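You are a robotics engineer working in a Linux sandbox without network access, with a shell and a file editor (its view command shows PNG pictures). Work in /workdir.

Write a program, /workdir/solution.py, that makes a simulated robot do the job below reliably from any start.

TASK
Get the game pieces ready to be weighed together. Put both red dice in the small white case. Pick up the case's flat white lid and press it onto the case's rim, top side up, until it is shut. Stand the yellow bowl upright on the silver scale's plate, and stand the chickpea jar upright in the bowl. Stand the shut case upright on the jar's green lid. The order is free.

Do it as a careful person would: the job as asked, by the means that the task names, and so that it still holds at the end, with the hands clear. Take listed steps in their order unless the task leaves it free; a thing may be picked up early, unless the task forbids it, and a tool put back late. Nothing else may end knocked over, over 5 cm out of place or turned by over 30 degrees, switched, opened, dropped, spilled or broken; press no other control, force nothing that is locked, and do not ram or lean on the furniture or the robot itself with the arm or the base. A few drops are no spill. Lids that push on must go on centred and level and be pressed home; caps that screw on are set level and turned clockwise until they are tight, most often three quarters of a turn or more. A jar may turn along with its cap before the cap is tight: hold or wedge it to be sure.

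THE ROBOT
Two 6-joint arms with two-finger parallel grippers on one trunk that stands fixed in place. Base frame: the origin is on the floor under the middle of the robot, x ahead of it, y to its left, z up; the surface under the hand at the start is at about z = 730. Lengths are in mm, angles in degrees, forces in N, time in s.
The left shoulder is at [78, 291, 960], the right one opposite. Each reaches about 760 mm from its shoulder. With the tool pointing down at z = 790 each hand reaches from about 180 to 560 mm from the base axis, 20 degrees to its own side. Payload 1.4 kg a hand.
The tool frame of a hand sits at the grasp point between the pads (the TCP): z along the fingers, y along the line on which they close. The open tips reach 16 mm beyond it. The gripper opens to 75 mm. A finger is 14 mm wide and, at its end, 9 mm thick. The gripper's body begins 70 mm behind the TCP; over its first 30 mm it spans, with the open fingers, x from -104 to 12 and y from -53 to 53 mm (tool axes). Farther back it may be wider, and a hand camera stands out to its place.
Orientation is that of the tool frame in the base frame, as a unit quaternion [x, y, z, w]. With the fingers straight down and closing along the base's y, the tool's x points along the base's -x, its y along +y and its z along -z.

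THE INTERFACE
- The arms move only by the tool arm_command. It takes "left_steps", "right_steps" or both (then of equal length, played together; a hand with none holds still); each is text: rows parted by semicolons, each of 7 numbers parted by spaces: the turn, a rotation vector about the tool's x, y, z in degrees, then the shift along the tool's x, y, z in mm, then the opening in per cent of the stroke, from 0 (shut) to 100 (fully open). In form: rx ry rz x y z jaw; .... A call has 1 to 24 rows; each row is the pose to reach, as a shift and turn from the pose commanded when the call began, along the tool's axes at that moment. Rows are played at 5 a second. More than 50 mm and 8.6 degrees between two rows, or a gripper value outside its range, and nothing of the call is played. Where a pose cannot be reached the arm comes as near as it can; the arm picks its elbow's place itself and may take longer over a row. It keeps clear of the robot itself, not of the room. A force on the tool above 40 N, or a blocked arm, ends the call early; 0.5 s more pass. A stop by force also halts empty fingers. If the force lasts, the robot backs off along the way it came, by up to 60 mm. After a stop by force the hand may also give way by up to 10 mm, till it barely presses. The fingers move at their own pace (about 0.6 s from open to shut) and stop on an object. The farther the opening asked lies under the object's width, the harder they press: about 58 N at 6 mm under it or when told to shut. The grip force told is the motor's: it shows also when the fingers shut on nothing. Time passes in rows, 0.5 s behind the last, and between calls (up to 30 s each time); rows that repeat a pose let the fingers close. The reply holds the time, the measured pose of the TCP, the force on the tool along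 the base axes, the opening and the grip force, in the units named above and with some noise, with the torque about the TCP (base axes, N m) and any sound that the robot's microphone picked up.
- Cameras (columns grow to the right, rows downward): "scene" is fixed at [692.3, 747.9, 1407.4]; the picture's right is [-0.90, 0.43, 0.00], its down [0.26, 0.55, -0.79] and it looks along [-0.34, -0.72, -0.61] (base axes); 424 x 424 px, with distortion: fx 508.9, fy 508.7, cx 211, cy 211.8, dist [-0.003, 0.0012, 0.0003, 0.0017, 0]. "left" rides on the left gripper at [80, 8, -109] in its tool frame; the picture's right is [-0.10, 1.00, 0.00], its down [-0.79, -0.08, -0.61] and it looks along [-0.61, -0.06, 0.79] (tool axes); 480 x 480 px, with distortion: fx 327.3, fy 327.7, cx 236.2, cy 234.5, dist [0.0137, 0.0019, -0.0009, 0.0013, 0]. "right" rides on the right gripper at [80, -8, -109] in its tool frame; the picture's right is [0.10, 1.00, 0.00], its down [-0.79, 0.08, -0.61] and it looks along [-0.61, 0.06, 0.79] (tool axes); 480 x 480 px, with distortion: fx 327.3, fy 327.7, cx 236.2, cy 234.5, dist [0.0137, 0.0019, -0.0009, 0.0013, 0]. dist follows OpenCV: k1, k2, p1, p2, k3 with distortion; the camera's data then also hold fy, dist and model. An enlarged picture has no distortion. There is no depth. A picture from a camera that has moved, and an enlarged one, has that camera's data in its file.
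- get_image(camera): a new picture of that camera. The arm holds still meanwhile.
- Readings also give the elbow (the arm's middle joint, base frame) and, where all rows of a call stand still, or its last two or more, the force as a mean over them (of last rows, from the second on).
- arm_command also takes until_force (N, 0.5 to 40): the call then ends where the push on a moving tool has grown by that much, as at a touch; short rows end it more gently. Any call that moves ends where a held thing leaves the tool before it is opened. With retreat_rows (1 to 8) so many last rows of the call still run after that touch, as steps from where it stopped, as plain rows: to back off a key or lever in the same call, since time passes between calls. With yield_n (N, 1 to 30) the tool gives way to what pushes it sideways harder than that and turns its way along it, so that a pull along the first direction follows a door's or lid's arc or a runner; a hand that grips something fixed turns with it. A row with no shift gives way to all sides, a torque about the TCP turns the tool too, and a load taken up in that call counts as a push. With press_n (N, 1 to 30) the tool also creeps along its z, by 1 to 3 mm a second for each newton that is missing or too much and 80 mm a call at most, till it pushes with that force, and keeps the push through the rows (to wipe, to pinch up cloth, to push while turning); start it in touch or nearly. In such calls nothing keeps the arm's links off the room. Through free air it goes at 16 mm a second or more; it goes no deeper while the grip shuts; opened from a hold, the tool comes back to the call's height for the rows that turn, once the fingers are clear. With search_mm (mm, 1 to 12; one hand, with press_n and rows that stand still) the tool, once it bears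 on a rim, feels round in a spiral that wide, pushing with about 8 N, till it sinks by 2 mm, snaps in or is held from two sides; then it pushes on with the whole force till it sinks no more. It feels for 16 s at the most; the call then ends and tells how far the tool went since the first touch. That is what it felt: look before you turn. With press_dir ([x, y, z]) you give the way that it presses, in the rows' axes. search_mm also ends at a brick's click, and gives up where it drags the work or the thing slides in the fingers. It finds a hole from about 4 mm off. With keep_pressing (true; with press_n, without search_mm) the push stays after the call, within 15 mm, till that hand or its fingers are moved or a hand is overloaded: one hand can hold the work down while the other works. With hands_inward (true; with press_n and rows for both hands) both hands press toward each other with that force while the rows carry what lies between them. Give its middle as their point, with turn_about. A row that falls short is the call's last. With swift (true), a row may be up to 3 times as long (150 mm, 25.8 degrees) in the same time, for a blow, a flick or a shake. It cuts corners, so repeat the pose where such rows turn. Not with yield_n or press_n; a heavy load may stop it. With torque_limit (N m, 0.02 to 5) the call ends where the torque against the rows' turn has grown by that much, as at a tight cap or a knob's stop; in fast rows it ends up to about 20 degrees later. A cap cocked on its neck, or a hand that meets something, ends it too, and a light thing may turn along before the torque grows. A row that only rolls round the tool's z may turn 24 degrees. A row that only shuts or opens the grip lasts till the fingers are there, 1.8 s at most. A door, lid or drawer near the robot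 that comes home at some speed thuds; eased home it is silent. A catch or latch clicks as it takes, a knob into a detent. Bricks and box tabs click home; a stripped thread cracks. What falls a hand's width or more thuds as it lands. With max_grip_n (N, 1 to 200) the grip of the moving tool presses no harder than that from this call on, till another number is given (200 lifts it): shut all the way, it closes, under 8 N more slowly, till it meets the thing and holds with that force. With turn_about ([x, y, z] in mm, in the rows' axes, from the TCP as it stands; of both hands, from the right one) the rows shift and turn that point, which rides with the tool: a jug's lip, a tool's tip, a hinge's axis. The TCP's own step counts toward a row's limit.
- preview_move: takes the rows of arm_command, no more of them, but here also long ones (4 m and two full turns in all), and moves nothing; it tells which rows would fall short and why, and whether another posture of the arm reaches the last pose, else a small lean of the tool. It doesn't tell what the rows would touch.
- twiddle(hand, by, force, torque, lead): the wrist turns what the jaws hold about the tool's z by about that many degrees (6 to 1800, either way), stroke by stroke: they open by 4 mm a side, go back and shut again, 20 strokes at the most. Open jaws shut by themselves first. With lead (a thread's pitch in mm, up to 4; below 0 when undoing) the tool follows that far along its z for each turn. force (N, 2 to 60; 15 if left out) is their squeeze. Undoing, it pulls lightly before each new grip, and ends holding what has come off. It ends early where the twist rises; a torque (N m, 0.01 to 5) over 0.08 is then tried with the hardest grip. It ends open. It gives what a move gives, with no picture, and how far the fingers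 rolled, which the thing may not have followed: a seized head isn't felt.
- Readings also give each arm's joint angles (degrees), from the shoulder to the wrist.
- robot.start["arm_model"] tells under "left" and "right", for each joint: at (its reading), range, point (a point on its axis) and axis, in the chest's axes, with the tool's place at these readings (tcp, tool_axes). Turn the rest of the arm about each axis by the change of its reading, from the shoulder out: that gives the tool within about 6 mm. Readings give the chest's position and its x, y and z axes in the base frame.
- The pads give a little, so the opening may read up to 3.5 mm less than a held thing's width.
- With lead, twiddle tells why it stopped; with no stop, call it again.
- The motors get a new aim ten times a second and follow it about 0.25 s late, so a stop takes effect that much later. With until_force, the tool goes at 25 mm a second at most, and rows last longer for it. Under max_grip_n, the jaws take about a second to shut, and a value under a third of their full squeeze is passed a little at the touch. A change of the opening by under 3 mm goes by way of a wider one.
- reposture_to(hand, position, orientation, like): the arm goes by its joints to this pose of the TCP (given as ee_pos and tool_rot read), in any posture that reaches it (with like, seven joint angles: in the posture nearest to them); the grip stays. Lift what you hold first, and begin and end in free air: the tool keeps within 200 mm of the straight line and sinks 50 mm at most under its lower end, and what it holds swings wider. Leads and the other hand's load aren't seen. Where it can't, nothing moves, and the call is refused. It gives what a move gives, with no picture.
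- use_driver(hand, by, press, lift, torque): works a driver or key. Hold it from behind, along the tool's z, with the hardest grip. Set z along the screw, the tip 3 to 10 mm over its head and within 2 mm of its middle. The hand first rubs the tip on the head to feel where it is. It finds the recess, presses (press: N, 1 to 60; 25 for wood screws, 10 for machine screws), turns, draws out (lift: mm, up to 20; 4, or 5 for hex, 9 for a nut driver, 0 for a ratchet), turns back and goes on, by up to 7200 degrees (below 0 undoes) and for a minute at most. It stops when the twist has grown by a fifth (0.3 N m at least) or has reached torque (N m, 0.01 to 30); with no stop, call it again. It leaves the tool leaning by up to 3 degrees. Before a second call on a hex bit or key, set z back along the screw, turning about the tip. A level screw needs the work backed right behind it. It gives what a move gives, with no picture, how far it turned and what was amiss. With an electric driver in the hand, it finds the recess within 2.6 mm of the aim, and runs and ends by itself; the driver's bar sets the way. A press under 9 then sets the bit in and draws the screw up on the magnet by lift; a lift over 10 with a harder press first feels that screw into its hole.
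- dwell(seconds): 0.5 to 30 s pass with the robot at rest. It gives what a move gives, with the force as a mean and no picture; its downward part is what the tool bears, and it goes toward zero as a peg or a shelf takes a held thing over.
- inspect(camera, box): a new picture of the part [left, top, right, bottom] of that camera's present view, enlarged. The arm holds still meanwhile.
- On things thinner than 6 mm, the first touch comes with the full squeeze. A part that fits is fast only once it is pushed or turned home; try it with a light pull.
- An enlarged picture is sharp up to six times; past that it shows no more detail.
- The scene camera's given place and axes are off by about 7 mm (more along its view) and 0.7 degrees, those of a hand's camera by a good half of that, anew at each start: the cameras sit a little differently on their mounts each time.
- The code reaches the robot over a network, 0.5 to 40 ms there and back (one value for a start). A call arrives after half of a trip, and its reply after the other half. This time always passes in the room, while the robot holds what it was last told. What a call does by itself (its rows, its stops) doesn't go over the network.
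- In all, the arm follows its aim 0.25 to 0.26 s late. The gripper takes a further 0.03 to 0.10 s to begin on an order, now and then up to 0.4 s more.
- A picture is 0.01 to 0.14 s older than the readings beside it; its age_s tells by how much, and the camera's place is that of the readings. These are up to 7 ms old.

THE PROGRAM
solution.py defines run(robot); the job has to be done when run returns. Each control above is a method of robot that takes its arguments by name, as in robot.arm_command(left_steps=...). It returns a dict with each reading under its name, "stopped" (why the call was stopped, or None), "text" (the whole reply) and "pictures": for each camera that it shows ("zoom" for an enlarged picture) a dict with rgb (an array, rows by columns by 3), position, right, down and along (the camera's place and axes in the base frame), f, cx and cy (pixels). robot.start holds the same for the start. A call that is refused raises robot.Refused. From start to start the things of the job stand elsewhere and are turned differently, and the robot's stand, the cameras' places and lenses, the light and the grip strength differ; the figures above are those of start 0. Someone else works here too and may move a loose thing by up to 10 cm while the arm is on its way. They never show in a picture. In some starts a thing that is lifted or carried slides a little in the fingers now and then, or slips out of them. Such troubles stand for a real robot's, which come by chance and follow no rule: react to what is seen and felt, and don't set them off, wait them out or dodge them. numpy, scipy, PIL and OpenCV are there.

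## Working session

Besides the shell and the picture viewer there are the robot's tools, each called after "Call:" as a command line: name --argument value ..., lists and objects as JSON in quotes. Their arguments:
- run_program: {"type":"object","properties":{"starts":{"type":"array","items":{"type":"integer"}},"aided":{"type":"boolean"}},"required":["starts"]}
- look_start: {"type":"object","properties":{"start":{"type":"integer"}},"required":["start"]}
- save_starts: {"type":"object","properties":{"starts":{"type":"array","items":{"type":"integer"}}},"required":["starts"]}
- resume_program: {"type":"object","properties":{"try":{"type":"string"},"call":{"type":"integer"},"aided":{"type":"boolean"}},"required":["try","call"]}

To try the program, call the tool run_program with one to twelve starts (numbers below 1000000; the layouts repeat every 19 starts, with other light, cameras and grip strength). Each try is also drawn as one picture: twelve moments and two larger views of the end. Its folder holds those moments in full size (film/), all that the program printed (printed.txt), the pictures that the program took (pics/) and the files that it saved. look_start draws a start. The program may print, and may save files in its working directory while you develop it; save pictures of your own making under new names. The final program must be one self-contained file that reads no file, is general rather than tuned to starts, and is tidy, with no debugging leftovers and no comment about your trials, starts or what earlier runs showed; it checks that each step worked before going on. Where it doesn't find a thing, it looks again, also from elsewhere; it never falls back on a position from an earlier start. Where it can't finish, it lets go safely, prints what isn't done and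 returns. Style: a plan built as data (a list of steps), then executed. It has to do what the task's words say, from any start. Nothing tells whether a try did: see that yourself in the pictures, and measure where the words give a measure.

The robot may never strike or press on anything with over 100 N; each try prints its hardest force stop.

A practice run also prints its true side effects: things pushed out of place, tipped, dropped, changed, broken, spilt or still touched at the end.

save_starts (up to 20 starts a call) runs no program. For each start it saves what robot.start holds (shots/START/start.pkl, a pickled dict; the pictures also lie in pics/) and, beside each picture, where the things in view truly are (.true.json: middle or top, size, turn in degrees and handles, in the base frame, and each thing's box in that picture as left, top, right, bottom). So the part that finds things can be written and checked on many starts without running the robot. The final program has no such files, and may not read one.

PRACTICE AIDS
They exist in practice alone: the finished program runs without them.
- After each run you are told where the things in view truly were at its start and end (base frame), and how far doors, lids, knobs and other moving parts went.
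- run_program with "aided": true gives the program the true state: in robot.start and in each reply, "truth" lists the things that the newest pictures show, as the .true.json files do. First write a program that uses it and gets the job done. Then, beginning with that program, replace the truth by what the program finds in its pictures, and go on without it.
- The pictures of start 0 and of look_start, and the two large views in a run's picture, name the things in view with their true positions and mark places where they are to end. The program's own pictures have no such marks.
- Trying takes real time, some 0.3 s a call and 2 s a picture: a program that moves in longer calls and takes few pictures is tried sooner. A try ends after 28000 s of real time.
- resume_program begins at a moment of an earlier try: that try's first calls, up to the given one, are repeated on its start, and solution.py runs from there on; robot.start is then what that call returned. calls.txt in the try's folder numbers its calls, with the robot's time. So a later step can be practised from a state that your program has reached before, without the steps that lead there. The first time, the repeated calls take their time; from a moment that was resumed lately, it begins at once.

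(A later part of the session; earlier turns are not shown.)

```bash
    """Runs an action; tells whether it worked, and leaves the hands fit to go on if it didn't."""
    for task in (lambda: action(*arguments), job.recover, job.recover):
        try:
            task()
            return task is not job.recover and task.__name__ == "<lambda>"
        except (Trouble, robot.Refused) as trouble:
            print("  trouble:", trouble)
    return False


def run(robot):
    job, done = Job(robot), set()
    attempt(robot, job, job.find, THINGS)
    for step in PLAN:
        if done.issuperset(step.after):
            print(step.words)
            for _ in range(ATTEMPTS):
                if attempt(robot, job, job.find, [step.thing, step.support]) \
                        and attempt(robot, job, step.action, job, step.thing, step.support):
                    done.add(step.thing)
                    break
            if job.working and job.working.load:
                attempt(robot, job, job.put_away)
    for arm in job.arms.values():
        attempt(robot, job, job.park, arm)
    undone = [step.words for step in PLAN if step.thing not in done]
    print("not done: " + "; ".join(undone) if undone else "the job is done")
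E
python3 - <<'E'
p='/workdir/src/60_arm.py';s=open(p).read()
a=s.index('    def gap(self, hand');b=s.index('class Arm:')
s=s[:a]+'''    def clearance(self, points, margins):
        """How far some points keep from the things, beyond their margins."""
        least, margins = np.inf, np.broadcast_to(margins, len(points))
        for view, shape in self.things:
            local = apply(view, points)
            near = (np.hypot(local[:, 0], local[:, 1]) < shape.radius + 45) & (local[:, 2] < shape.height + 45)
            if near.any():
                for planes in shape.hulls:
                    outside = (local[near] @ planes[:, :3].T + planes[:, 3]).max(1)
                    least = min(least, (outside - margins[near]).min())
        return least

    def gap(self, hand, slack=0.0):
        """The least gap left at this pose of the hand; the table's counts for `slack` more."""
        points = apply(hand, self.points)
        return min((points[:, 2] - TABLE - self.margins).min() + slack, points[:, 0].min() - TRUNK_FRONT + 20,
                   self.clearance(points, self.margins))


'''+s[b:]
s=s.replace('''    def between(self, start''','''    def awkwardness(self, frame):
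        reach, _, _, yaw = self.polar(frame)[:4]
        return (yaw / 22) ** 2 + (max(0, reach - 420) / 40) ** 2 / 2 + (max(0, 260 - reach) / 20) ** 2

    def can_place(self, frame, rise, room, bend):
        return self.reaches(frame, bend) and self.reaches(shifted(frame, UP * rise), bend) and room.gap(frame, 10) > 5

    def between(self, start''')
s=s.replace('''    def room(self, skip=()):''','''    def holds(self, width):
        return abs(self.width() - width) < 5 and self.width() > 1.0

    def room(self, skip=()):''')
a=s.index('    def glide(');b=s.index('    def settle(');s=s[:a]+s[b:]
open(p,'w').write(s)
p='/workdir/src/10_geometry.py';s=open(p).read()
s=s.replace("import copy\n","import copy\nimport itertools\n");open(p,'w').write(s)
p='/workdir/src/90_plan.py';s=open(p).read()
a=s.index('def attempt(');b=s.index('def run(')
s=s[:a]+'''def attempt(robot, job, action, *arguments):
    """Runs an action; tells whether it worked, and leaves the hands fit to go on if it didn't."""
    try:
        action(*arguments)
        return True
    except (Trouble, robot.Refused) as trouble:
        print("  trouble:", trouble)
    try:
        job.recover()
    except (Trouble, robot.Refused) as trouble:
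        print("  trouble:", trouble)
    return False


'''+s[b:]
open(p,'w').write(s)
E
cat > dev/dbg.py <<'E'
class Debug:
    robot=None;notes=[];last=(None,0,-1);quiet=False;lines=None
    def __call__(s,*a):
        if s.quiet:return
        if s.lines is None:s.lines=open('debug.txt','w')
        print(*a,file=s.lines,flush=True)
    def note(s,name,v):
        if v is not None:
            f,sh,st=s.last;s.notes.append(f"{name}{'+' if v else '-'}{f.quality if f else 0:.2f}/{sh:.1f}/{st:.0f}")
    def flush(s,p):
        s(f"   #{s.robot.count-1 if s.robot else 0} {p.camera[0]}",' '.join(s.notes));s.notes=[]
    def heard(s,r):
        if r.get('heard'):s('  HEARD',r['heard'])
    def truth(s,*names):
        R=s.robot
        if R is None or 'truth' not in R.start:return
        B=R.belief;key={'die':'dice','lid':'small case lid','case':'small case','jar':'chickpea jar','bowl':'bowl','scale':'kitchen scale'}
        tr=R._r.get_image(camera='scene')['truth'];out=[]
        for n in names:
            for t in tr:
                if t['name']==key[n.split()[0]]:
                    e=''
                    if n in B.known():
                        f=B.pose(n);h={'jar':54,'case':35.3,'lid':5}.get(n,B.things[n].shape.height/2);e=apply(f,UP*h)-t['centre']
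                        if norm(e)>40 and 'die' in n:continue
                        e=f"err {e.round(1)}"
                    out.append(f"{n} {[int(v) for v in t['centre']]} yaw {t['yaw']:.0f} tilt {t['tilt']} {e}")
        s('   TRUTH',' | '.join(out))
debug=Debug()
_print=print
def print(*a,**k):
    _print(*a,**k)
    if not k:debug(*a)
E
cat > dev/build.py <<'E'
import glob,sys,re
# usage: build.py [extra.py]  -> dev build with logging; build.py final -> plain
src='\n\n'.join(open(f).read().strip('\n')+'\n' for f in sorted(glob.glob('/workdir/src/*.py')))
if sys.argv[1:]==['final']:
    src=re.sub(r'(?m)^ *debug[(.].*\n','',src)
else:
    src+='\n\n'+open('/workdir/dev/rec.py').read()+open('/workdir/dev/dbg.py').read()+'\nnp.set_printoptions(precision=1,suppress=True,linewidth=170)\n'
    for f in sys.argv[1:]: src+='\n'+open(f).read()
    src+='\n_run=run\ndef run(robot):\n    R=Rec(robot);init=Belief.__init__;debug.robot=R\n    def hook(self,*a): init(self,*a);R.belief=self\n    Belief.__init__=hook\n    _run(R)\n'
open('/workdir/solution.py','w').write(src)
E
python3 - <<'E'
p='/workdir/dev/rec.py';s=open(p).read()
s=s.replace("s.note=None\n","s.note=None; s.count=0\n").replace("r=getattr(s._r,name)(**k); s._dump","r=getattr(s._r,name)(**k); s.count+=bool(r['pictures']); s._dump");open(p,'w').write(s)
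p='/workdir/dev/lib.py';s=open(p).read()
s=s.replace("def debug(*a):pass\n","exec(open('/workdir/dev/dbg.py').read().split('_print=')[0]);debug.quiet=True\n");open(p,'w').write(s)
p='/workdir/dev/over.py';s=open(p).read()
s=s.replace("B.last=None;B.strain=-1;","debug.last=None,0,-1;").replace("B.last and (round(B.last.quality,2),B.last.count),round(B.strain))","debug.last[0] and (round(debug.last[0].quality,2),debug.last[0].count),debug.last[1:])");open(p,'w').write(s)
E
cat > dev/t_plan.py <<'E'
from lib import *
import time,json,types
for s in eval(sys.argv[1]):
    st=pickle.load(open(f'/workdir/shots/{s}/start.pkl','rb'));J=Job(types.SimpleNamespace(start=st));B=J.belief;t0=time.time();tr=[]
    for f in glob.glob(f'/workdir/shots/{s}/pics/*.true.json'):
        x=json.load(open(f));tr+=[t for t in (x['things'] if isinstance(x,dict) else x) if not any(t['name']==u['name'] and t.get('centre')==u.get('centre') for u in tr)]
    for n,f in truth_poses(tr).items():B.put(n,f,STANDING);J.ground.append(f[:2,3])
    out=[]
    def go(n,seat):
        c=J.choose(n,B.pose(n),seat)
        if not c:
            for k,rest in enumerate(itertools.islice(J.rests(n),24)):
                c=J.choose(n,J.goals(rest)[0],seat);f=c and J.choose(n,B.pose(n),rest)
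                if f:out.append(f'RELAY{k}{f[0].side[0]}{rest.frames[0][:2,3]}');B.put(n,J.goals(rest)[0],STANDING);break
            else:out.append(n+' FAIL');return
        a,g=c;p=a.polar(B.pose(n)@g.frame);h=[h for _,k,h in J.placings(a,inverse(g.frame),seat) if a.reaches(h,10)][0];q=a.polar(h)
        out.append(f"{n}:{a.side[0]} p{60+p[5]:.0f} {p[0]:.0f}/{p[3]:.0f}>{q[0]:.0f}/{q[3]:.0f} e{a.chain.solve(h,True)[2]:.0f}")
    for d in ('die 1','die 2'):go(d,Seat('case',turned_seats(UP*67,90),45));B.forget(d)
    go('lid',Seat('case',turned_seats(UP*65,180),50));B.forget('lid');B.things['case'].kind='shut case'
    def so(job,n,sup,place,rise,lee):go(n,Seat(sup,turned_seats(place,10),rise));B.put(n,B.pose(sup)@upright(place,0),STANDING)
    stand_on=so
    stand_bowl(J,'bowl','scale');stand_jar(J,'jar','bowl');stand_case(J,'case','jar')
    print(s,' | '.join(out),round(time.time()-t0),flush=True)
E
cd dev; export OMP_NUM_THREADS=1 OPENBLAS_NUM_THREADS=1; (python3 t_plan.py 'range(0,10)' > /tmp/a.txt &  python3 t_plan.py 'range(10,19)' > /tmp/b.txt; wait); cat /tmp/a.txt /tmp/b.txt
```

```text
Traceback (most recent call last):
  File "/workdir/dev/t_plan.py", line 22, in <module>
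    stand_bowl(J,'bowl','scale');stand_jar(J,'jar','bowl');stand_case(J,'case','jar')
    ~~~~~~~~~~^^^^^^^^^^^^^^^^^^
  File "/workdir/src/90_plan.py", line 70, in stand_bowl
    stand_on(job, name, support, PLATE_MIDDLE + scale[:3, :3].T @ shift, 40, 18)
    ~~~~~~~~^^^^^^^^^^^^^^^^^^^^^^^^^^^^^^^^^^^^^^^^^^^^^^^^^^^^^^^^^^^^^^^^^^^^
  File "/workdir/src/90_plan.py", line 56, in stand_on
    job.fetch(name, seat)
    ~~~~~~~~~^^^^^^^^^^^^
  File "/workdir/src/80_job.py", line 151, in fetch
    self.pick(name, *choice)
    ~~~~~~~~~^^^^^^^^^^^^^^^
  File "/workdir/src/80_job.py", line 156, in pick
    self.use(arm)
    ~~~~~~~~^^^^^
  File "/workdir/src/80_job.py", line 37, in use
    self.park(other)
    ~~~~~~~~~^^^^^^^
  File "/workdir/src/80_job.py", line 30, in park
    arm.travel(tool_pose([260, 440 * sign, CLEAR_HEIGHT], 30 * sign, 80))
    ~~~~~~~~~~^^^^^^^^^^^^^^^^^^^^^^^^^^^^^^^^^^^^^^^^^^^^^^^^^^^^^^^^^^^
  File "/workdir/src/60_arm.py", line 181, in travel
    self.follow(self.route(goal, self.room()))
    ~~~~~~~~~~~^^^^^^^^^^^^^^^^^^^^^^^^^^^^^^^
  File "/workdir/src/60_arm.py", line 178, in follow
    self.play(aims[1:] + aims[-1:] * 2)
    ~~~~~~~~~^^^^^^^^^^^^^^^^^^^^^^^^^^
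  File "/workdir/src/60_arm.py", line 111, in play
    reply = self.robot.arm_command(**{self.side + "_steps": text}, **options)
            ^^^^^^^^^^^^^^^^^^^^^^
AttributeError: 'types.SimpleNamespace' object has no attribute 'arm_command'
Traceback (most recent call last):
  File "/workdir/dev/t_plan.py", line 22, in <module>
    stand_bowl(J,'bowl','scale');stand_jar(J,'jar','bowl');stand_case(J,'case','jar')
    ~~~~~~~~~~^^^^^^^^^^^^^^^^^^
  File "/workdir/src/90_plan.py", line 70, in stand_bowl
    stand_on(job, name, support, PLATE_MIDDLE + scale[:3, :3].T @ shift, 40, 18)
    ~~~~~~~~^^^^^^^^^^^^^^^^^^^^^^^^^^^^^^^^^^^^^^^^^^^^^^^^^^^^^^^^^^^^^^^^^^^^
  File "/workdir/src/90_plan.py", line 56, in stand_on
    job.fetch(name, seat)
    ~~~~~~~~~^^^^^^^^^^^^
  File "/workdir/src/80_job.py", line 151, in fetch
    self.pick(name, *choice)
    ~~~~~~~~~^^^^^^^^^^^^^^^
  File "/workdir/src/80_job.py", line 156, in pick
    self.use(arm)
    ~~~~~~~~^^^^^
  File "/workdir/src/80_job.py", line 37, in use
    self.park(other)
    ~~~~~~~~~^^^^^^^
  File "/workdir/src/80_job.py", line 30, in park
    arm.travel(tool_pose([260, 440 * sign, CLEAR_HEIGHT], 30 * sign, 80))
    ~~~~~~~~~~^^^^^^^^^^^^^^^^^^^^^^^^^^^^^^^^^^^^^^^^^^^^^^^^^^^^^^^^^^^
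  File "/workdir/src/60_arm.py", line 181, in travel
    self.follow(self.route(goal, self.room()))
    ~~~~~~~~~~~^^^^^^^^^^^^^^^^^^^^^^^^^^^^^^^
  File "/workdir/src/60_arm.py", line 178, in follow
    self.play(aims[1:] + aims[-1:] * 2)
    ~~~~~~~~~^^^^^^^^^^^^^^^^^^^^^^^^^^
  File "/workdir/src/60_arm.py", line 111, in play
    reply = self.robot.arm_command(**{self.side + "_steps": text}, **options)
            ^^^^^^^^^^^^^^^^^^^^^^
AttributeError: 'types.SimpleNamespace' object has no attribute 'arm_command'
```

```bash
cd /workdir; ls; wc -l src/*.py dev/*.py
```

```text
dev
pics
runs
shots
solution.py
src
start0
tab.py
   137 src/10_geometry.py
    84 src/20_shapes.py
   259 src/30_vision.py
    83 src/40_chain.py
   253 src/50_belief.py
   223 src/60_arm.py
   108 src/70_eyes.py
    45 src/75_grips.py
   313 src/80_job.py
   123 src/90_plan.py
    10 dev/build.py
    33 dev/bundle.py
    55 dev/bundle2.py
    28 dev/cal.py
    22 dev/cal2.py
    34 dev/chain.py
    33 dev/dbg.py
    13 dev/err.py
    33 dev/fitcam.py
    22 dev/kin.py
    48 dev/lib.py
     9 dev/over.py
    25 dev/rec.py
     8 dev/show.py
    16 dev/t_cand.py
    23 dev/t_plan.py
   143 dev/vis0.py
    43 dev/x_aided.py
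    27 dev/x_lid.py
    43 dev/x_settle.py
  2296 total
```

```bash
cd /workdir; cat src/10_geometry.py src/20_shapes.py src/30_vision.py
```

```text
"""Put two dice in a case, shut it, and stack bowl, jar and case on a kitchen scale.

Lengths are in mm and angles in degrees; a pose is a 4 x 4 matrix in the base frame.
"""
import copy
import itertools
from collections import namedtuple

import cv2
import numpy as np
from scipy.spatial import ConvexHull
from scipy.spatial.transform import Rotation

# ---------------------------------------------------------------- geometry

UP = np.array([0.0, 0.0, 1.0])
SIDES = {"left": 1, "right": -1}
TABLE = 730.0


def pose(rotation=None, place=(0, 0, 0)):
    result = np.eye(4)
    if rotation is not None:
        result[:3, :3] = rotation
    result[:3, 3] = place
    return result


def inverse(frame):
    return pose(frame[:3, :3].T, -frame[:3, :3].T @ frame[:3, 3])


def apply(frame, points):
    return np.asarray(points, float) @ frame[:3, :3].T + frame[:3, 3]


def turn(vector):
    return cv2.Rodrigues(np.radians(np.asarray(vector, float)))[0]


def unturn(rotation):
    return np.degrees(Rotation.from_matrix(rotation).as_rotvec())


def nudged(frame, twist):
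    """The frame shifted by twist[:3] and turned about its origin by twist[3:]."""
    return pose(turn(twist[3:]) @ frame[:3, :3], frame[:3, 3] + twist[:3])


def shifted(frame, shift):
    return pose(frame[:3, :3], frame[:3, 3] + shift)


def twist_between(start, end):
    return np.r_[end[:3, 3] - start[:3, 3], unturn(end[:3, :3] @ start[:3, :3].T)]


def lever(arm):
    """Carries a small twist from a point to another that lies `arm` away."""
    x, y, z = np.radians(arm)
    result = np.eye(6)
    result[:3, 3:] = [[0, z, -y], [-z, 0, x], [y, -x, 0]]
    return result


def both(rotation):
    return np.kron(np.eye(2), rotation)


def upright(place, yaw):
    return pose(turn(UP * yaw), place)


def heading(vector):
    return np.degrees(np.arctan2(vector[1], vector[0]))


def wrapped(angle, period=360):
    return (angle + period / 2) % period - period / 2


def tilt(frame):
    return np.degrees(np.arccos(np.clip(frame[2, 2], -1, 1)))


def norm(vector):
    return float(np.linalg.norm(vector))


def tool_pose(place, azimuth, pitch):
    """Fingers closing level, pointing along `azimuth` and `pitch` below the horizon."""
    return pose(turn(UP * azimuth) @ turn([0, 90 + pitch, 0]), place)


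def ring(a, b, radius, z, x=0.0, y=0.0, steps=7):
    """A level rectangle with half sides a and b and rounded corners."""
    angle = np.radians((np.arange(4)[:, None] * 90 + np.linspace(0, 90, steps)).ravel())
    sx, sy = np.repeat([1, -1, -1, 1], steps), np.repeat([1, 1, -1, -1], steps)
    return np.c_[x + sx * (a - radius) + radius * np.cos(angle),
                 y + sy * (b - radius) + radius * np.sin(angle), np.full(4 * steps, float(z))]


def circle(radius, z, x=0.0, y=0.0, steps=48):
    angle = np.arange(steps) * 2 * np.pi / steps
    return np.c_[x + radius * np.cos(angle), y + radius * np.sin(angle), np.full(steps, float(z))]


def box(xs, ys, zs):
    return np.array([[x, y, z] for x in xs for y in ys for z in zs], float)


def skin(corners, spacing):
    """Points all over a body with eight corners, given in the order of `box`."""
    grid = corners.reshape(2, 2, 2, 3)
    for axis in range(3):
        first, last = np.take(grid, 0, axis), np.take(grid, 1, axis)
        grid = np.linspace(first, last, int(np.abs(last - first).max() // spacing) + 2, axis=axis)
    outside = np.ones(grid.shape[:3], bool)
    outside[1:-1, 1:-1, 1:-1] = False
    return grid[outside]


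def planes_of(*points):
    return np.unique(ConvexHull(np.vstack(points)).equations.round(4), axis=0)


def screened(planes, eye, points, shrink):
    """Which points a convex body, shrunk by some mm, hides from the eye."""
    near = planes[:, :3] @ eye + planes[:, 3] + shrink
    far = points @ planes[:, :3].T + planes[:, 3] + shrink
    with np.errstate(divide="ignore", invalid="ignore"):
        cut = near / (near - far)
    enters = np.where(near > 0, np.where(far < 0, cut, 2), 0).max(1)
    leaves = np.where((near <= 0) & (far > 0), cut, 1).min(1)
    return enters < leaves


# ---------------------------------------------------------------- shapes

# An edge to look for. kind: "solid" is the outline of the points' hull, "face" a loop on an
# upward face, "brow" the near half of such a loop and "line" an open line. sign: 1 where the
# colour is stronger inside, -1 where it is weaker, 0 where it may be either, 2 for a groove.
Edge = namedtuple("Edge", "kind points colour sign")
Shape = namedtuple("Shape", "edges hulls radius height period")

CASE_HEIGHT, LID_HEIGHT, JAR_HEIGHT, BOWL_HEIGHT, SCALE_HEIGHT = 71.0, 9.5, 111.0, 56.0, 18.0
LID_SEAT = 65.0          # height of a shut lid's lower edge over the case's foot
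BOWL_RADIUS, BOWL_FLOOR = 69.4, 7.0
PLATE_MIDDLE = np.array([0.0, 17.5, SCALE_HEIGHT])


def lid_edges(z):
    skirt = np.vstack([ring(27.1, 19.0, 10.4, z), ring(27.6, 19.5, 10.9, z + 1),
                       ring(27.6, 19.5, 10.9, z + 8), ring(27.3, 19.2, 10.4, z + 9.2)])
    return [Edge("solid", skirt, "grey", 0),
            Edge("brow", ring(27.6, 19.35, 10.4, z + LID_HEIGHT), "grey", 1),
            Edge("face", ring(20.35, 14.4, 8.3, z + 9.1), "grey", 2)]


def make_shapes():
    body = np.vstack([ring(22.1, 15.2, 8.2, 0), ring(23.1, 16.2, 9.2, 2), ring(23.1, 16.2, 9.2, 68)])
    collar = np.vstack([ring(24, 17, 9.5, 64.5), ring(24, 17, 9.5, CASE_HEIGHT - 0.3)])
    lid, shut = lid_edges(0), lid_edges(LID_SEAT)
    plate = np.vstack([ring(85, 110, 20, 10.2), ring(85, 110, 20, 17), ring(84.3, 109.4, 19, 18)])
    bowl = np.vstack([circle(r, z, steps=72) for r, z in
                      ((BOWL_RADIUS, BOWL_HEIGHT), (64.5, 40), (59.9, 25), (45, 12), (28, 0))])
    cap = np.vstack([circle(27.5, 92.5), circle(28.6, 96), circle(28.6, 110), circle(28.2, JAR_HEIGHT)])
    glass = np.vstack([circle(30.8, 0), circle(33.8, 4), circle(33.8, 78)])
    die = np.vstack([box([-1, 1], [-1, 1], [-1, 1]) * (6.4 + 1.6 * axis) for axis in np.eye(3)]) + 8 * UP
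    return {
        "case": Shape([Edge("face", ring(22, 15.45, 8.5, CASE_HEIGHT), "grey", -1),
                       Edge("brow", ring(23.7, 16.9, 9.5, CASE_HEIGHT), "grey", 1),
                       Edge("solid", body, "grey", 0)],
                      [planes_of(body), planes_of(collar)], 27, CASE_HEIGHT, 180),
        "lid": Shape(lid, [planes_of(lid[0].points)], 32, LID_HEIGHT, 180),
        "shut case": Shape(shut + [Edge("solid", body, "grey", 0)],
                           [planes_of(body), planes_of(shut[0].points)], 32, LID_SEAT + LID_HEIGHT, 180),
        "scale": Shape([Edge("solid", plate, "grey", 0),
                        Edge("face", ring(30.1, 12.1, 0.5, 18, -0.8, -85.7, 2), "green", 1),
                        Edge("face", circle(9.3, 20, 55.1, -86, 24), "grey", -1)],
                       [planes_of(plate)], 132, SCALE_HEIGHT, 360),
        "bowl": Shape([Edge("solid", bowl, "yellow", 1)], [planes_of(bowl[::3])], 70, BOWL_HEIGHT, 0),
        "jar": Shape([Edge("solid", cap, "green", 1), Edge("brow", circle(28.2, JAR_HEIGHT), "grey", 1),
                      Edge("solid", glass, "grey", 0)],
                     [planes_of(cap[::2]), planes_of(glass[::2], circle(28, 90, steps=24))], 34, JAR_HEIGHT, 0),
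        "die": Shape([Edge("solid", die, "red", 1)], [planes_of(die)], 11, 16, 90),
    }


SHAPES = make_shapes()

# The gripper in tool axes; a finger's y is counted from its pad.
FINGER_INNER = np.array([[-36, 0, -26], [-27, 0, -12], [-17, 0, 3], [-5, 0, 16], [3, 0, 17]], float)
FINGER_OUTER = np.array([[6, 2.2, 17], [6, 4, 6], [6, 7, -11], [6, 11, -23], [6, 17, -38]], float)
FINGER = [np.array([[7, 0, 17], [7, 3, 17], [-6, 0, 17], [-6, 3, 17], [7, 0, -11], [7, 7, -11],
                    [-27, 0, -11], [-27, 5, -11]], float),
          np.array([[7, 0, -11], [7, 7, -11], [-27, 0, -11], [-27, 5, -11], [8, 0, -62], [8, 26, -62],
                    [-60, 0, -62], [-60, 10, -62]], float)]
PALM = box([-104, 13], [-56, 56], [-104, -63])
WRIST = box([-80, -10], [-35, 35], [-275, -104])
HAND_CAMERA = box([55, 102], [-26, 26], [-135, -92])
FINGER_HULLS = {sign: [planes_of(part * [1, sign, 1]) for part in FINGER] for sign in (-1, 1)}
PALM_HULL, WRIST_HULL, CAMERA_HULL = planes_of(PALM), planes_of(WRIST), planes_of(HAND_CAMERA)
LINK_HULL = planes_of(box([-38, 38], [-38, 38], [-30, 295]))


def open_fingers(opening):
    """The outlines of both fingers as their own camera sees them, dark on a lighter ground."""
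    line = np.vstack([FINGER_INNER, FINGER_OUTER]) + [0, opening / 2, 0]
    return Shape([Edge("line", line, "grey", -1), Edge("line", (line * [1, -1, 1])[::-1], "grey", -1)],
                 [], 50, 0, 0)




def hand_skin(opening):
    """Points on a hand, and the gap that each has to keep beyond the fingers' own."""
    fingers = np.vstack([skin(FINGER[0], 9), skin(FINGER[1], 15)]) + [0, opening / 2, 0]
    body = np.vstack([skin(PALM, 26), skin(WRIST, 30), skin(HAND_CAMERA, 20)])
    points = np.vstack([fingers, fingers * [1, -1, 1], body])
    return points, np.clip((5 - points[:, 2]) / 8, 0, 10)
# ---------------------------------------------------------------- edges in pictures

# Points along one edge: on the thing, in the picture, and the outward normal there.
Trace = namedtuple("Trace", "edge points pixels normals")
Screen = namedtuple("Screen", "frame planes shrink")
Fit = namedtuple("Fit", "frame information quality count")


class Picture:
    def __init__(self, camera, data):
        self.camera, self.rgb, self.size = camera, data["rgb"], data["rgb"].shape[0]
        self.focus = np.array([data["f"], data.get("fy", data["f"])])
        self.centre = np.array([data["cx"], data["cy"]])
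        self.lens = np.array(data.get("dist", np.zeros(5)))
        axes = np.column_stack([data["right"], data["down"], data["along"]])
        self.given = pose(Rotation.from_matrix(axes).as_matrix(), data["position"])
        self.cache = {}

    def project(self, points):
        flat = points[..., :2] / np.maximum(points[..., 2:], 5)
        if self.lens.any():
            k1, k2, p1, p2 = self.lens[:4]
            x, y = flat[..., 0], flat[..., 1]
            r = np.minimum(x * x + y * y, 2)
            gain = 1 + k1 * r + k2 * r * r
            flat = np.stack([x * gain + 2 * p1 * x * y + p2 * (r + 2 * x * x),
                             y * gain + p1 * (r + 2 * y * y) + 2 * p2 * x * y], -1)
        return flat * self.focus + self.centre

    def rays(self, pixels):
        flat = (np.asarray(pixels, float) - self.centre) / self.focus
        return np.concatenate([flat, np.ones_like(flat[..., :1])], -1)

    def channel(self, colour, blur=0.8):
        if (colour, blur) not in self.cache:
            r, g, b = cv2.split(cv2.GaussianBlur(self.rgb.astype(np.float32), (0, 0), blur))
            total = r + g + b + 40
            if colour == "grey":
                image = np.sqrt(total / 100)
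            else:
                excess = {"red": r - np.maximum(g, b), "yellow": np.minimum(r, g) - b,
                          "green": g - (r + b) / 2}[colour]
                image = 2 * excess / total
            self.cache[colour, blur] = image
        return self.cache[colour, blur]

    def slopes(self, colour, blur):
        """The colour's gradient, softly limited to length one, as two flat arrays."""
        if (colour, blur, "slopes") not in self.cache:
            image = self.channel(colour, blur)
            x, y = (cv2.Sobel(image, cv2.CV_32F, a, 1 - a) * (blur / 4) for a in (1, 0))
            size = np.hypot(x, y) + (0.025 if colour == "grey" else 0.06)
            x, y = x / size, y / size
            for part in (x, y):
                part[[0, -1]] = part[:, [0, -1]] = 0
            self.cache[colour, blur, "slopes"] = x.ravel(), y.ravel()
        return self.cache[colour, blur, "slopes"]

    def agreement(self, trace, pixels, blur):
        """How well the gradient at these pixels suits the trace's edge, from -1 to 1."""
        x, y = self.slopes(trace.edge.colour, blur)
        whole = np.clip(np.rint(pixels).astype(np.int32), 0, self.size - 1)
        at = whole[..., 1] * self.size + whole[..., 0]
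        x, y, (nx, ny) = x[at], y[at], trace.normals.T.astype(np.float32)
        across = x * nx + y * ny
        across = -trace.edge.sign * across if abs(trace.edge.sign) == 1 else np.abs(across)
        return across - np.abs(x * ny - y * nx)

    def offsets(self, trace, reach, blur):
        """How far along each normal the nearest clear edge lies, and its weight."""
        span = int(np.ceil(reach)) + 1
        steps = np.arange(-span - 3, span + 4, dtype=float)
        along = trace.normals[:, ::-1] * [1, -1]
        grid = trace.pixels[:, None] + steps[:, None] * trace.normals[:, None]
        image, value = self.channel(trace.edge.colour, blur), 0
        for side in (-1.5, 0, 1.5):
            where = (grid + side * along[:, None]).astype(np.float32)
            value = value + cv2.remap(image, where, None, cv2.INTER_LINEAR,
                                      borderMode=cv2.BORDER_REPLICATE) / 3
        if trace.edge.sign == 2:
            step = (value[:, :-6] + value[:, 6:]) / 2 - value[:, 3:-3]
        else:
            step = value[:, 2:-4] - value[:, 4:-2]
            step = step * trace.edge.sign if trace.edge.sign else np.abs(step)
        steps, middle = steps[4:-4], step[:, 1:-1]
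        peak = (middle >= step[:, :-2]) & (middle > step[:, 2:]) & (middle > 0.011)
        merit = np.where(peak, np.sqrt(np.abs(middle)) * np.exp(-0.8 * (steps / reach) ** 2), 0)
        rows, best = np.arange(len(merit)), merit.argmax(1)
        before, top, after = (step[rows, best + k] for k in range(3))
        found = merit.max(1) > 0
        fine = np.where(found, 0.5 * (before - after) / np.minimum(before - 2 * top + after, -1e-9), 0)
        return steps[best] + fine, np.where(found, np.abs(top) / (np.abs(top) + 0.03), 0)


def traces_of(picture, shape, frame, screens=(), count=90, border=4):
    """The visible edges of a shape at a pose in the camera's axes, and their share of all."""
    eye, traces, total = inverse(frame)[:3, 3], [], 0
    screens = [(inverse(s.frame)[:3, 3], inverse(s.frame) @ frame, s) for s in screens]
    for edge in shape.edges:
        corners = edge.points
        seen = apply(frame, corners)
        level = edge.kind in ("face", "brow")
        if seen[:, 2].min() < 15 or level and eye[2] - corners[0, 2] < 0.15 * norm(eye - corners[0]):
            continue
        flat = picture.project(seen)
        a = cv2.convexHull(flat.astype(np.float32), returnPoints=False).ravel() \
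            if edge.kind == "solid" else np.arange(len(corners))
        b = np.roll(a, -1)
        outward = np.sign((flat[a, 0] * flat[b, 1] - flat[b, 0] * flat[a, 1]).sum())
        if edge.kind == "line":
            a, b = a[:-1], b[:-1]
        run = flat[b] - flat[a]
        length = np.hypot(*run.T) + 1e-9
        ends = np.r_[0, np.cumsum(length)]
        number = int(np.clip(ends[-1] / 2.5, 8, count))
        spots = (np.arange(number) + 0.5) * ends[-1] / number
        piece = np.searchsorted(ends, spots) - 1
        part = ((spots - ends[piece]) / length[piece])[:, None]
        a, b = a[piece], b[piece]
        points = corners[a] * (1 - part) + corners[b] * part
        pixels = picture.project(apply(frame, points))
        normals = outward * run[piece][:, ::-1] * [1, -1] / length[piece][:, None]
        keep = np.ones(number, bool)
        if edge.kind == "brow":
            side = (corners[b] - corners[a])[:, [1, 0]] * [1, -1]
            keep = (side * (eye - points)[:, :2]).sum(1) > 0.2 * norm(eye) * np.hypot(*side.T)
        elif edge.kind == "solid" and len(shape.hulls) > 1:
            beyond = points + 0.5 * (points - eye) * (edge.colour == "grey")
            for planes in shape.hulls:
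                keep &= ~screened(planes, eye, beyond, 0.4)
        total += keep.sum()
        keep &= ((pixels > border) & (pixels < picture.size - 1 - border)).all(1)
        for screen_eye, into, screen in screens:
            if keep.any():
                keep &= ~screened(screen.planes, screen_eye, apply(into, points), screen.shrink)
        if keep.any():
            traces.append(Trace(edge, points[keep], pixels[keep], normals[keep]))
    return traces, sum(len(t.points) for t in traces) / max(total, 1)


def shift_scores(picture, traces, shifts, blur):
    """The traces' mean agreement with the picture at each of some shifts."""
    traces = [t for t in traces if t.edge.sign != 2] or traces
    total = sum(picture.agreement(t, t.pixels + shifts[:, None], blur).sum(1) for t in traces)
    return total / sum(len(t.points) for t in traces)


def best_shift(picture, shape, frame, spread, screens):
    """Slides the outline over the part of the picture that `spread` allows; gives a twist."""
    middle = apply(frame, UP * shape.height / 2)
    depth, zoom = middle[2], picture.focus[0] / middle[2]
    moves = zoom * np.array([[1, 0, -middle[0] / depth], [0, 1, -middle[1] / depth]])
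    moves = moves @ lever(middle - frame[:3, 3])[:3]
    window = moves @ spread @ moves.T + np.eye(2) * 0.5
    reach = np.minimum(3.5 * np.sqrt(np.diag(window)), 170)
    rest = spread - spread @ moves.T @ np.linalg.solve(window, moves @ spread)
    size = max(shape.radius, shape.height / 2) * zoom
    warp = size * np.sqrt(rest[2, 2] / depth ** 2 + np.radians(1) ** 2 * np.trace(rest[3:, 3:]) / 2)
    blur = min((1.0, 1.6, 2.5, 4.0), key=lambda b: abs(b - max(0.6 * warp, reach.max() / 40)))
    traces = traces_of(picture, shape, frame, screens, 36, -reach.max() / 2)[0]
    if reach.max() < 3.5 or not traces:
        return np.zeros(6), reach.max()
    axes = [np.arange(-(r // blur), r // blur + 1) * blur for r in reach]
    shifts = np.stack(np.meshgrid(*axes), -1).reshape(-1, 2)
    strain = (shifts @ np.linalg.inv(window) * shifts).sum(1)
    shifts, strain = shifts[strain < 14], strain[strain < 14]
    shift = shifts[np.argmax(shift_scores(picture, traces, shifts, blur) - 0.008 * strain)]
    return spread @ moves.T @ np.linalg.solve(window, shift), min(max(2 * warp, 1.5 * blur), 18)


def fit_shape(picture, shape, frame, spread, screens=()):
    """Fits a shape to the picture's edges, from a pose in camera axes with covariance `spread`."""
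    twist, reach = best_shift(picture, shape, frame, spread, screens)
    prior = np.linalg.inv(spread + np.eye(6) * 1e-4)
    zoom = picture.focus[0] / frame[2, 3]
    noise, finest = np.hypot(0.4, 0.2 * zoom), max(2.0, 0.8 * zoom)
    stages = [r for r in (18, 12, 8, 8, 5.5, 5.5, 4, 3) if finest < r <= max(reach * 1.3, 4)]
    for reach in stages + [finest] * 3:
        current = nudged(frame, twist)
        traces = traces_of(picture, shape, current, screens)[0]
        if not traces:
            return None
        measured = [picture.offsets(t, reach, 0.8 if reach < 7 else 1.6) for t in traces]
        offset, weight = (np.concatenate(column) for column in zip(*measured))
        seen = apply(current, np.vstack([t.points for t in traces]))
        normal = np.vstack([t.normals for t in traces]) * picture.focus / seen[:, 2:]
        slope = np.c_[normal, -(normal * seen[:, :2]).sum(1) / seen[:, 2]]
        rows = np.c_[slope, np.radians(np.cross(seen - current[:3, 3], slope))]
        step = np.zeros(6)
        for _ in range(4):
            miss = offset - rows @ step
            trust = weight / (1 + (miss / (0.45 * reach)) ** 2) ** 2 / (3 * noise ** 2 + 0.1 * reach ** 2)
            information = rows.T @ (rows * trust[:, None])
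            step = np.linalg.solve(information + prior, rows.T @ (trust * offset) - prior @ twist)
        twist = twist + step
    straight = np.concatenate([
        picture.agreement(t, t.pixels + t.normals * (o - 1.5 * (t.edge.sign == 2))[:, None], 1.0) > 0.03
        for t, (o, _) in zip(traces, measured)])
    good = (weight > 0) & straight & (np.abs(miss) < 0.55 * finest)
    free = np.linalg.solve(information + 1e-3 * prior, rows.T @ (trust * miss))
    return Fit(nudged(frame, twist + free), information, good.mean(), int(good.sum()))


def ground(picture, camera, pixel, height):
    """Where a pixel's ray meets a level, if that is anywhere near the robot's reach."""
    ray = camera[:3, :3] @ picture.rays(pixel)
    if ray[2] > -0.15:
        return None
    place = camera[:3, 3] + ray * (height - camera[2, 3]) / ray[2]
    return place if 0 < place[0] < 1050 and abs(place[1]) < 850 else None


def red_spots(picture, camera, height):
    """The places of red patches of a die's size on a level surface, the reddest first."""
    redness, found = picture.channel("red"), []
    count, labels, stats, middles = cv2.connectedComponentsWithStats(
        cv2.morphologyEx((redness > 0.2).astype(np.uint8), cv2.MORPH_CLOSE, np.ones((3, 3), np.uint8)))
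    for label in range(1, count):
        place = ground(picture, camera, middles[label], height + 8)
        if place is not None:
            side = 16 * picture.focus[0] / apply(inverse(camera), place)[2]
            peak = redness[labels == label].max()
            if 0.2 < stats[label, cv2.CC_STAT_AREA] / side ** 2 < 3 and peak > 0.3:
                found.append((peak, upright(place - 8 * UP, 0)))
    return [frame for _, frame in sorted(found, key=lambda f: -f[0])[:5]]


def candidates(picture, shape, camera, height, screens):
    """The likeliest upright poses of a shape on a level surface, anywhere in a picture."""
    view, found, cell = inverse(camera), [], 60
    for u in range(cell // 2, picture.size + cell // 2, cell):
        for v in range(cell // 2, picture.size + cell // 2, cell):
            middle = ground(picture, camera, [u, v], height + shape.height / 2)
            if middle is None:
                continue
            size = shape.radius * picture.focus[0] / apply(view, middle)[2]
            blur = 1.0 if size < 20 else 1.6 if size < 35 else 2.5 if size < 60 else 4.0
            span = np.arange(-cell / 2, cell / 2, max(blur, 1.5))
            shifts = np.stack(np.meshgrid(span, span), -1).reshape(-1, 2)
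            best = (0.0, None, 0)
            for yaw in np.arange(0, shape.period or 1, 15):
                frame = view @ upright(middle - UP * shape.height / 2, yaw)
                traces = traces_of(picture, shape, frame, (), 28, -cell)[0]
                if traces:
                    scores = shift_scores(picture, traces, shifts, blur)
                    best = max(best, (scores.max(), shifts[scores.argmax()], yaw), key=lambda b: b[0])
            middle = None if best[1] is None else ground(picture, camera, best[1] + [u, v], height + shape.height / 2)
            if middle is not None:
                found.append((best[0], upright(middle - UP * shape.height / 2, best[2])))
    fits, loose = [], both(view[:3, :3]) @ np.diag([6, 6, 4, 1, 1, 7])
    for _, frame in sorted(found, key=lambda f: -f[0])[:14]:
        fit = fit_shape(picture, shape, view @ frame, loose @ loose.T, screens)
        if fit and fit.quality > 0.4 and traces_of(picture, shape, view @ frame, screens)[1] > 0.4:
            fits.append((fit.quality, frame))
    result = []
    for _, frame in sorted(fits, key=lambda f: -f[0]):
        if all(norm(twist_between(frame, other)) > 15 for other in result):
            result.append(frame)
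    return result[:3]
```

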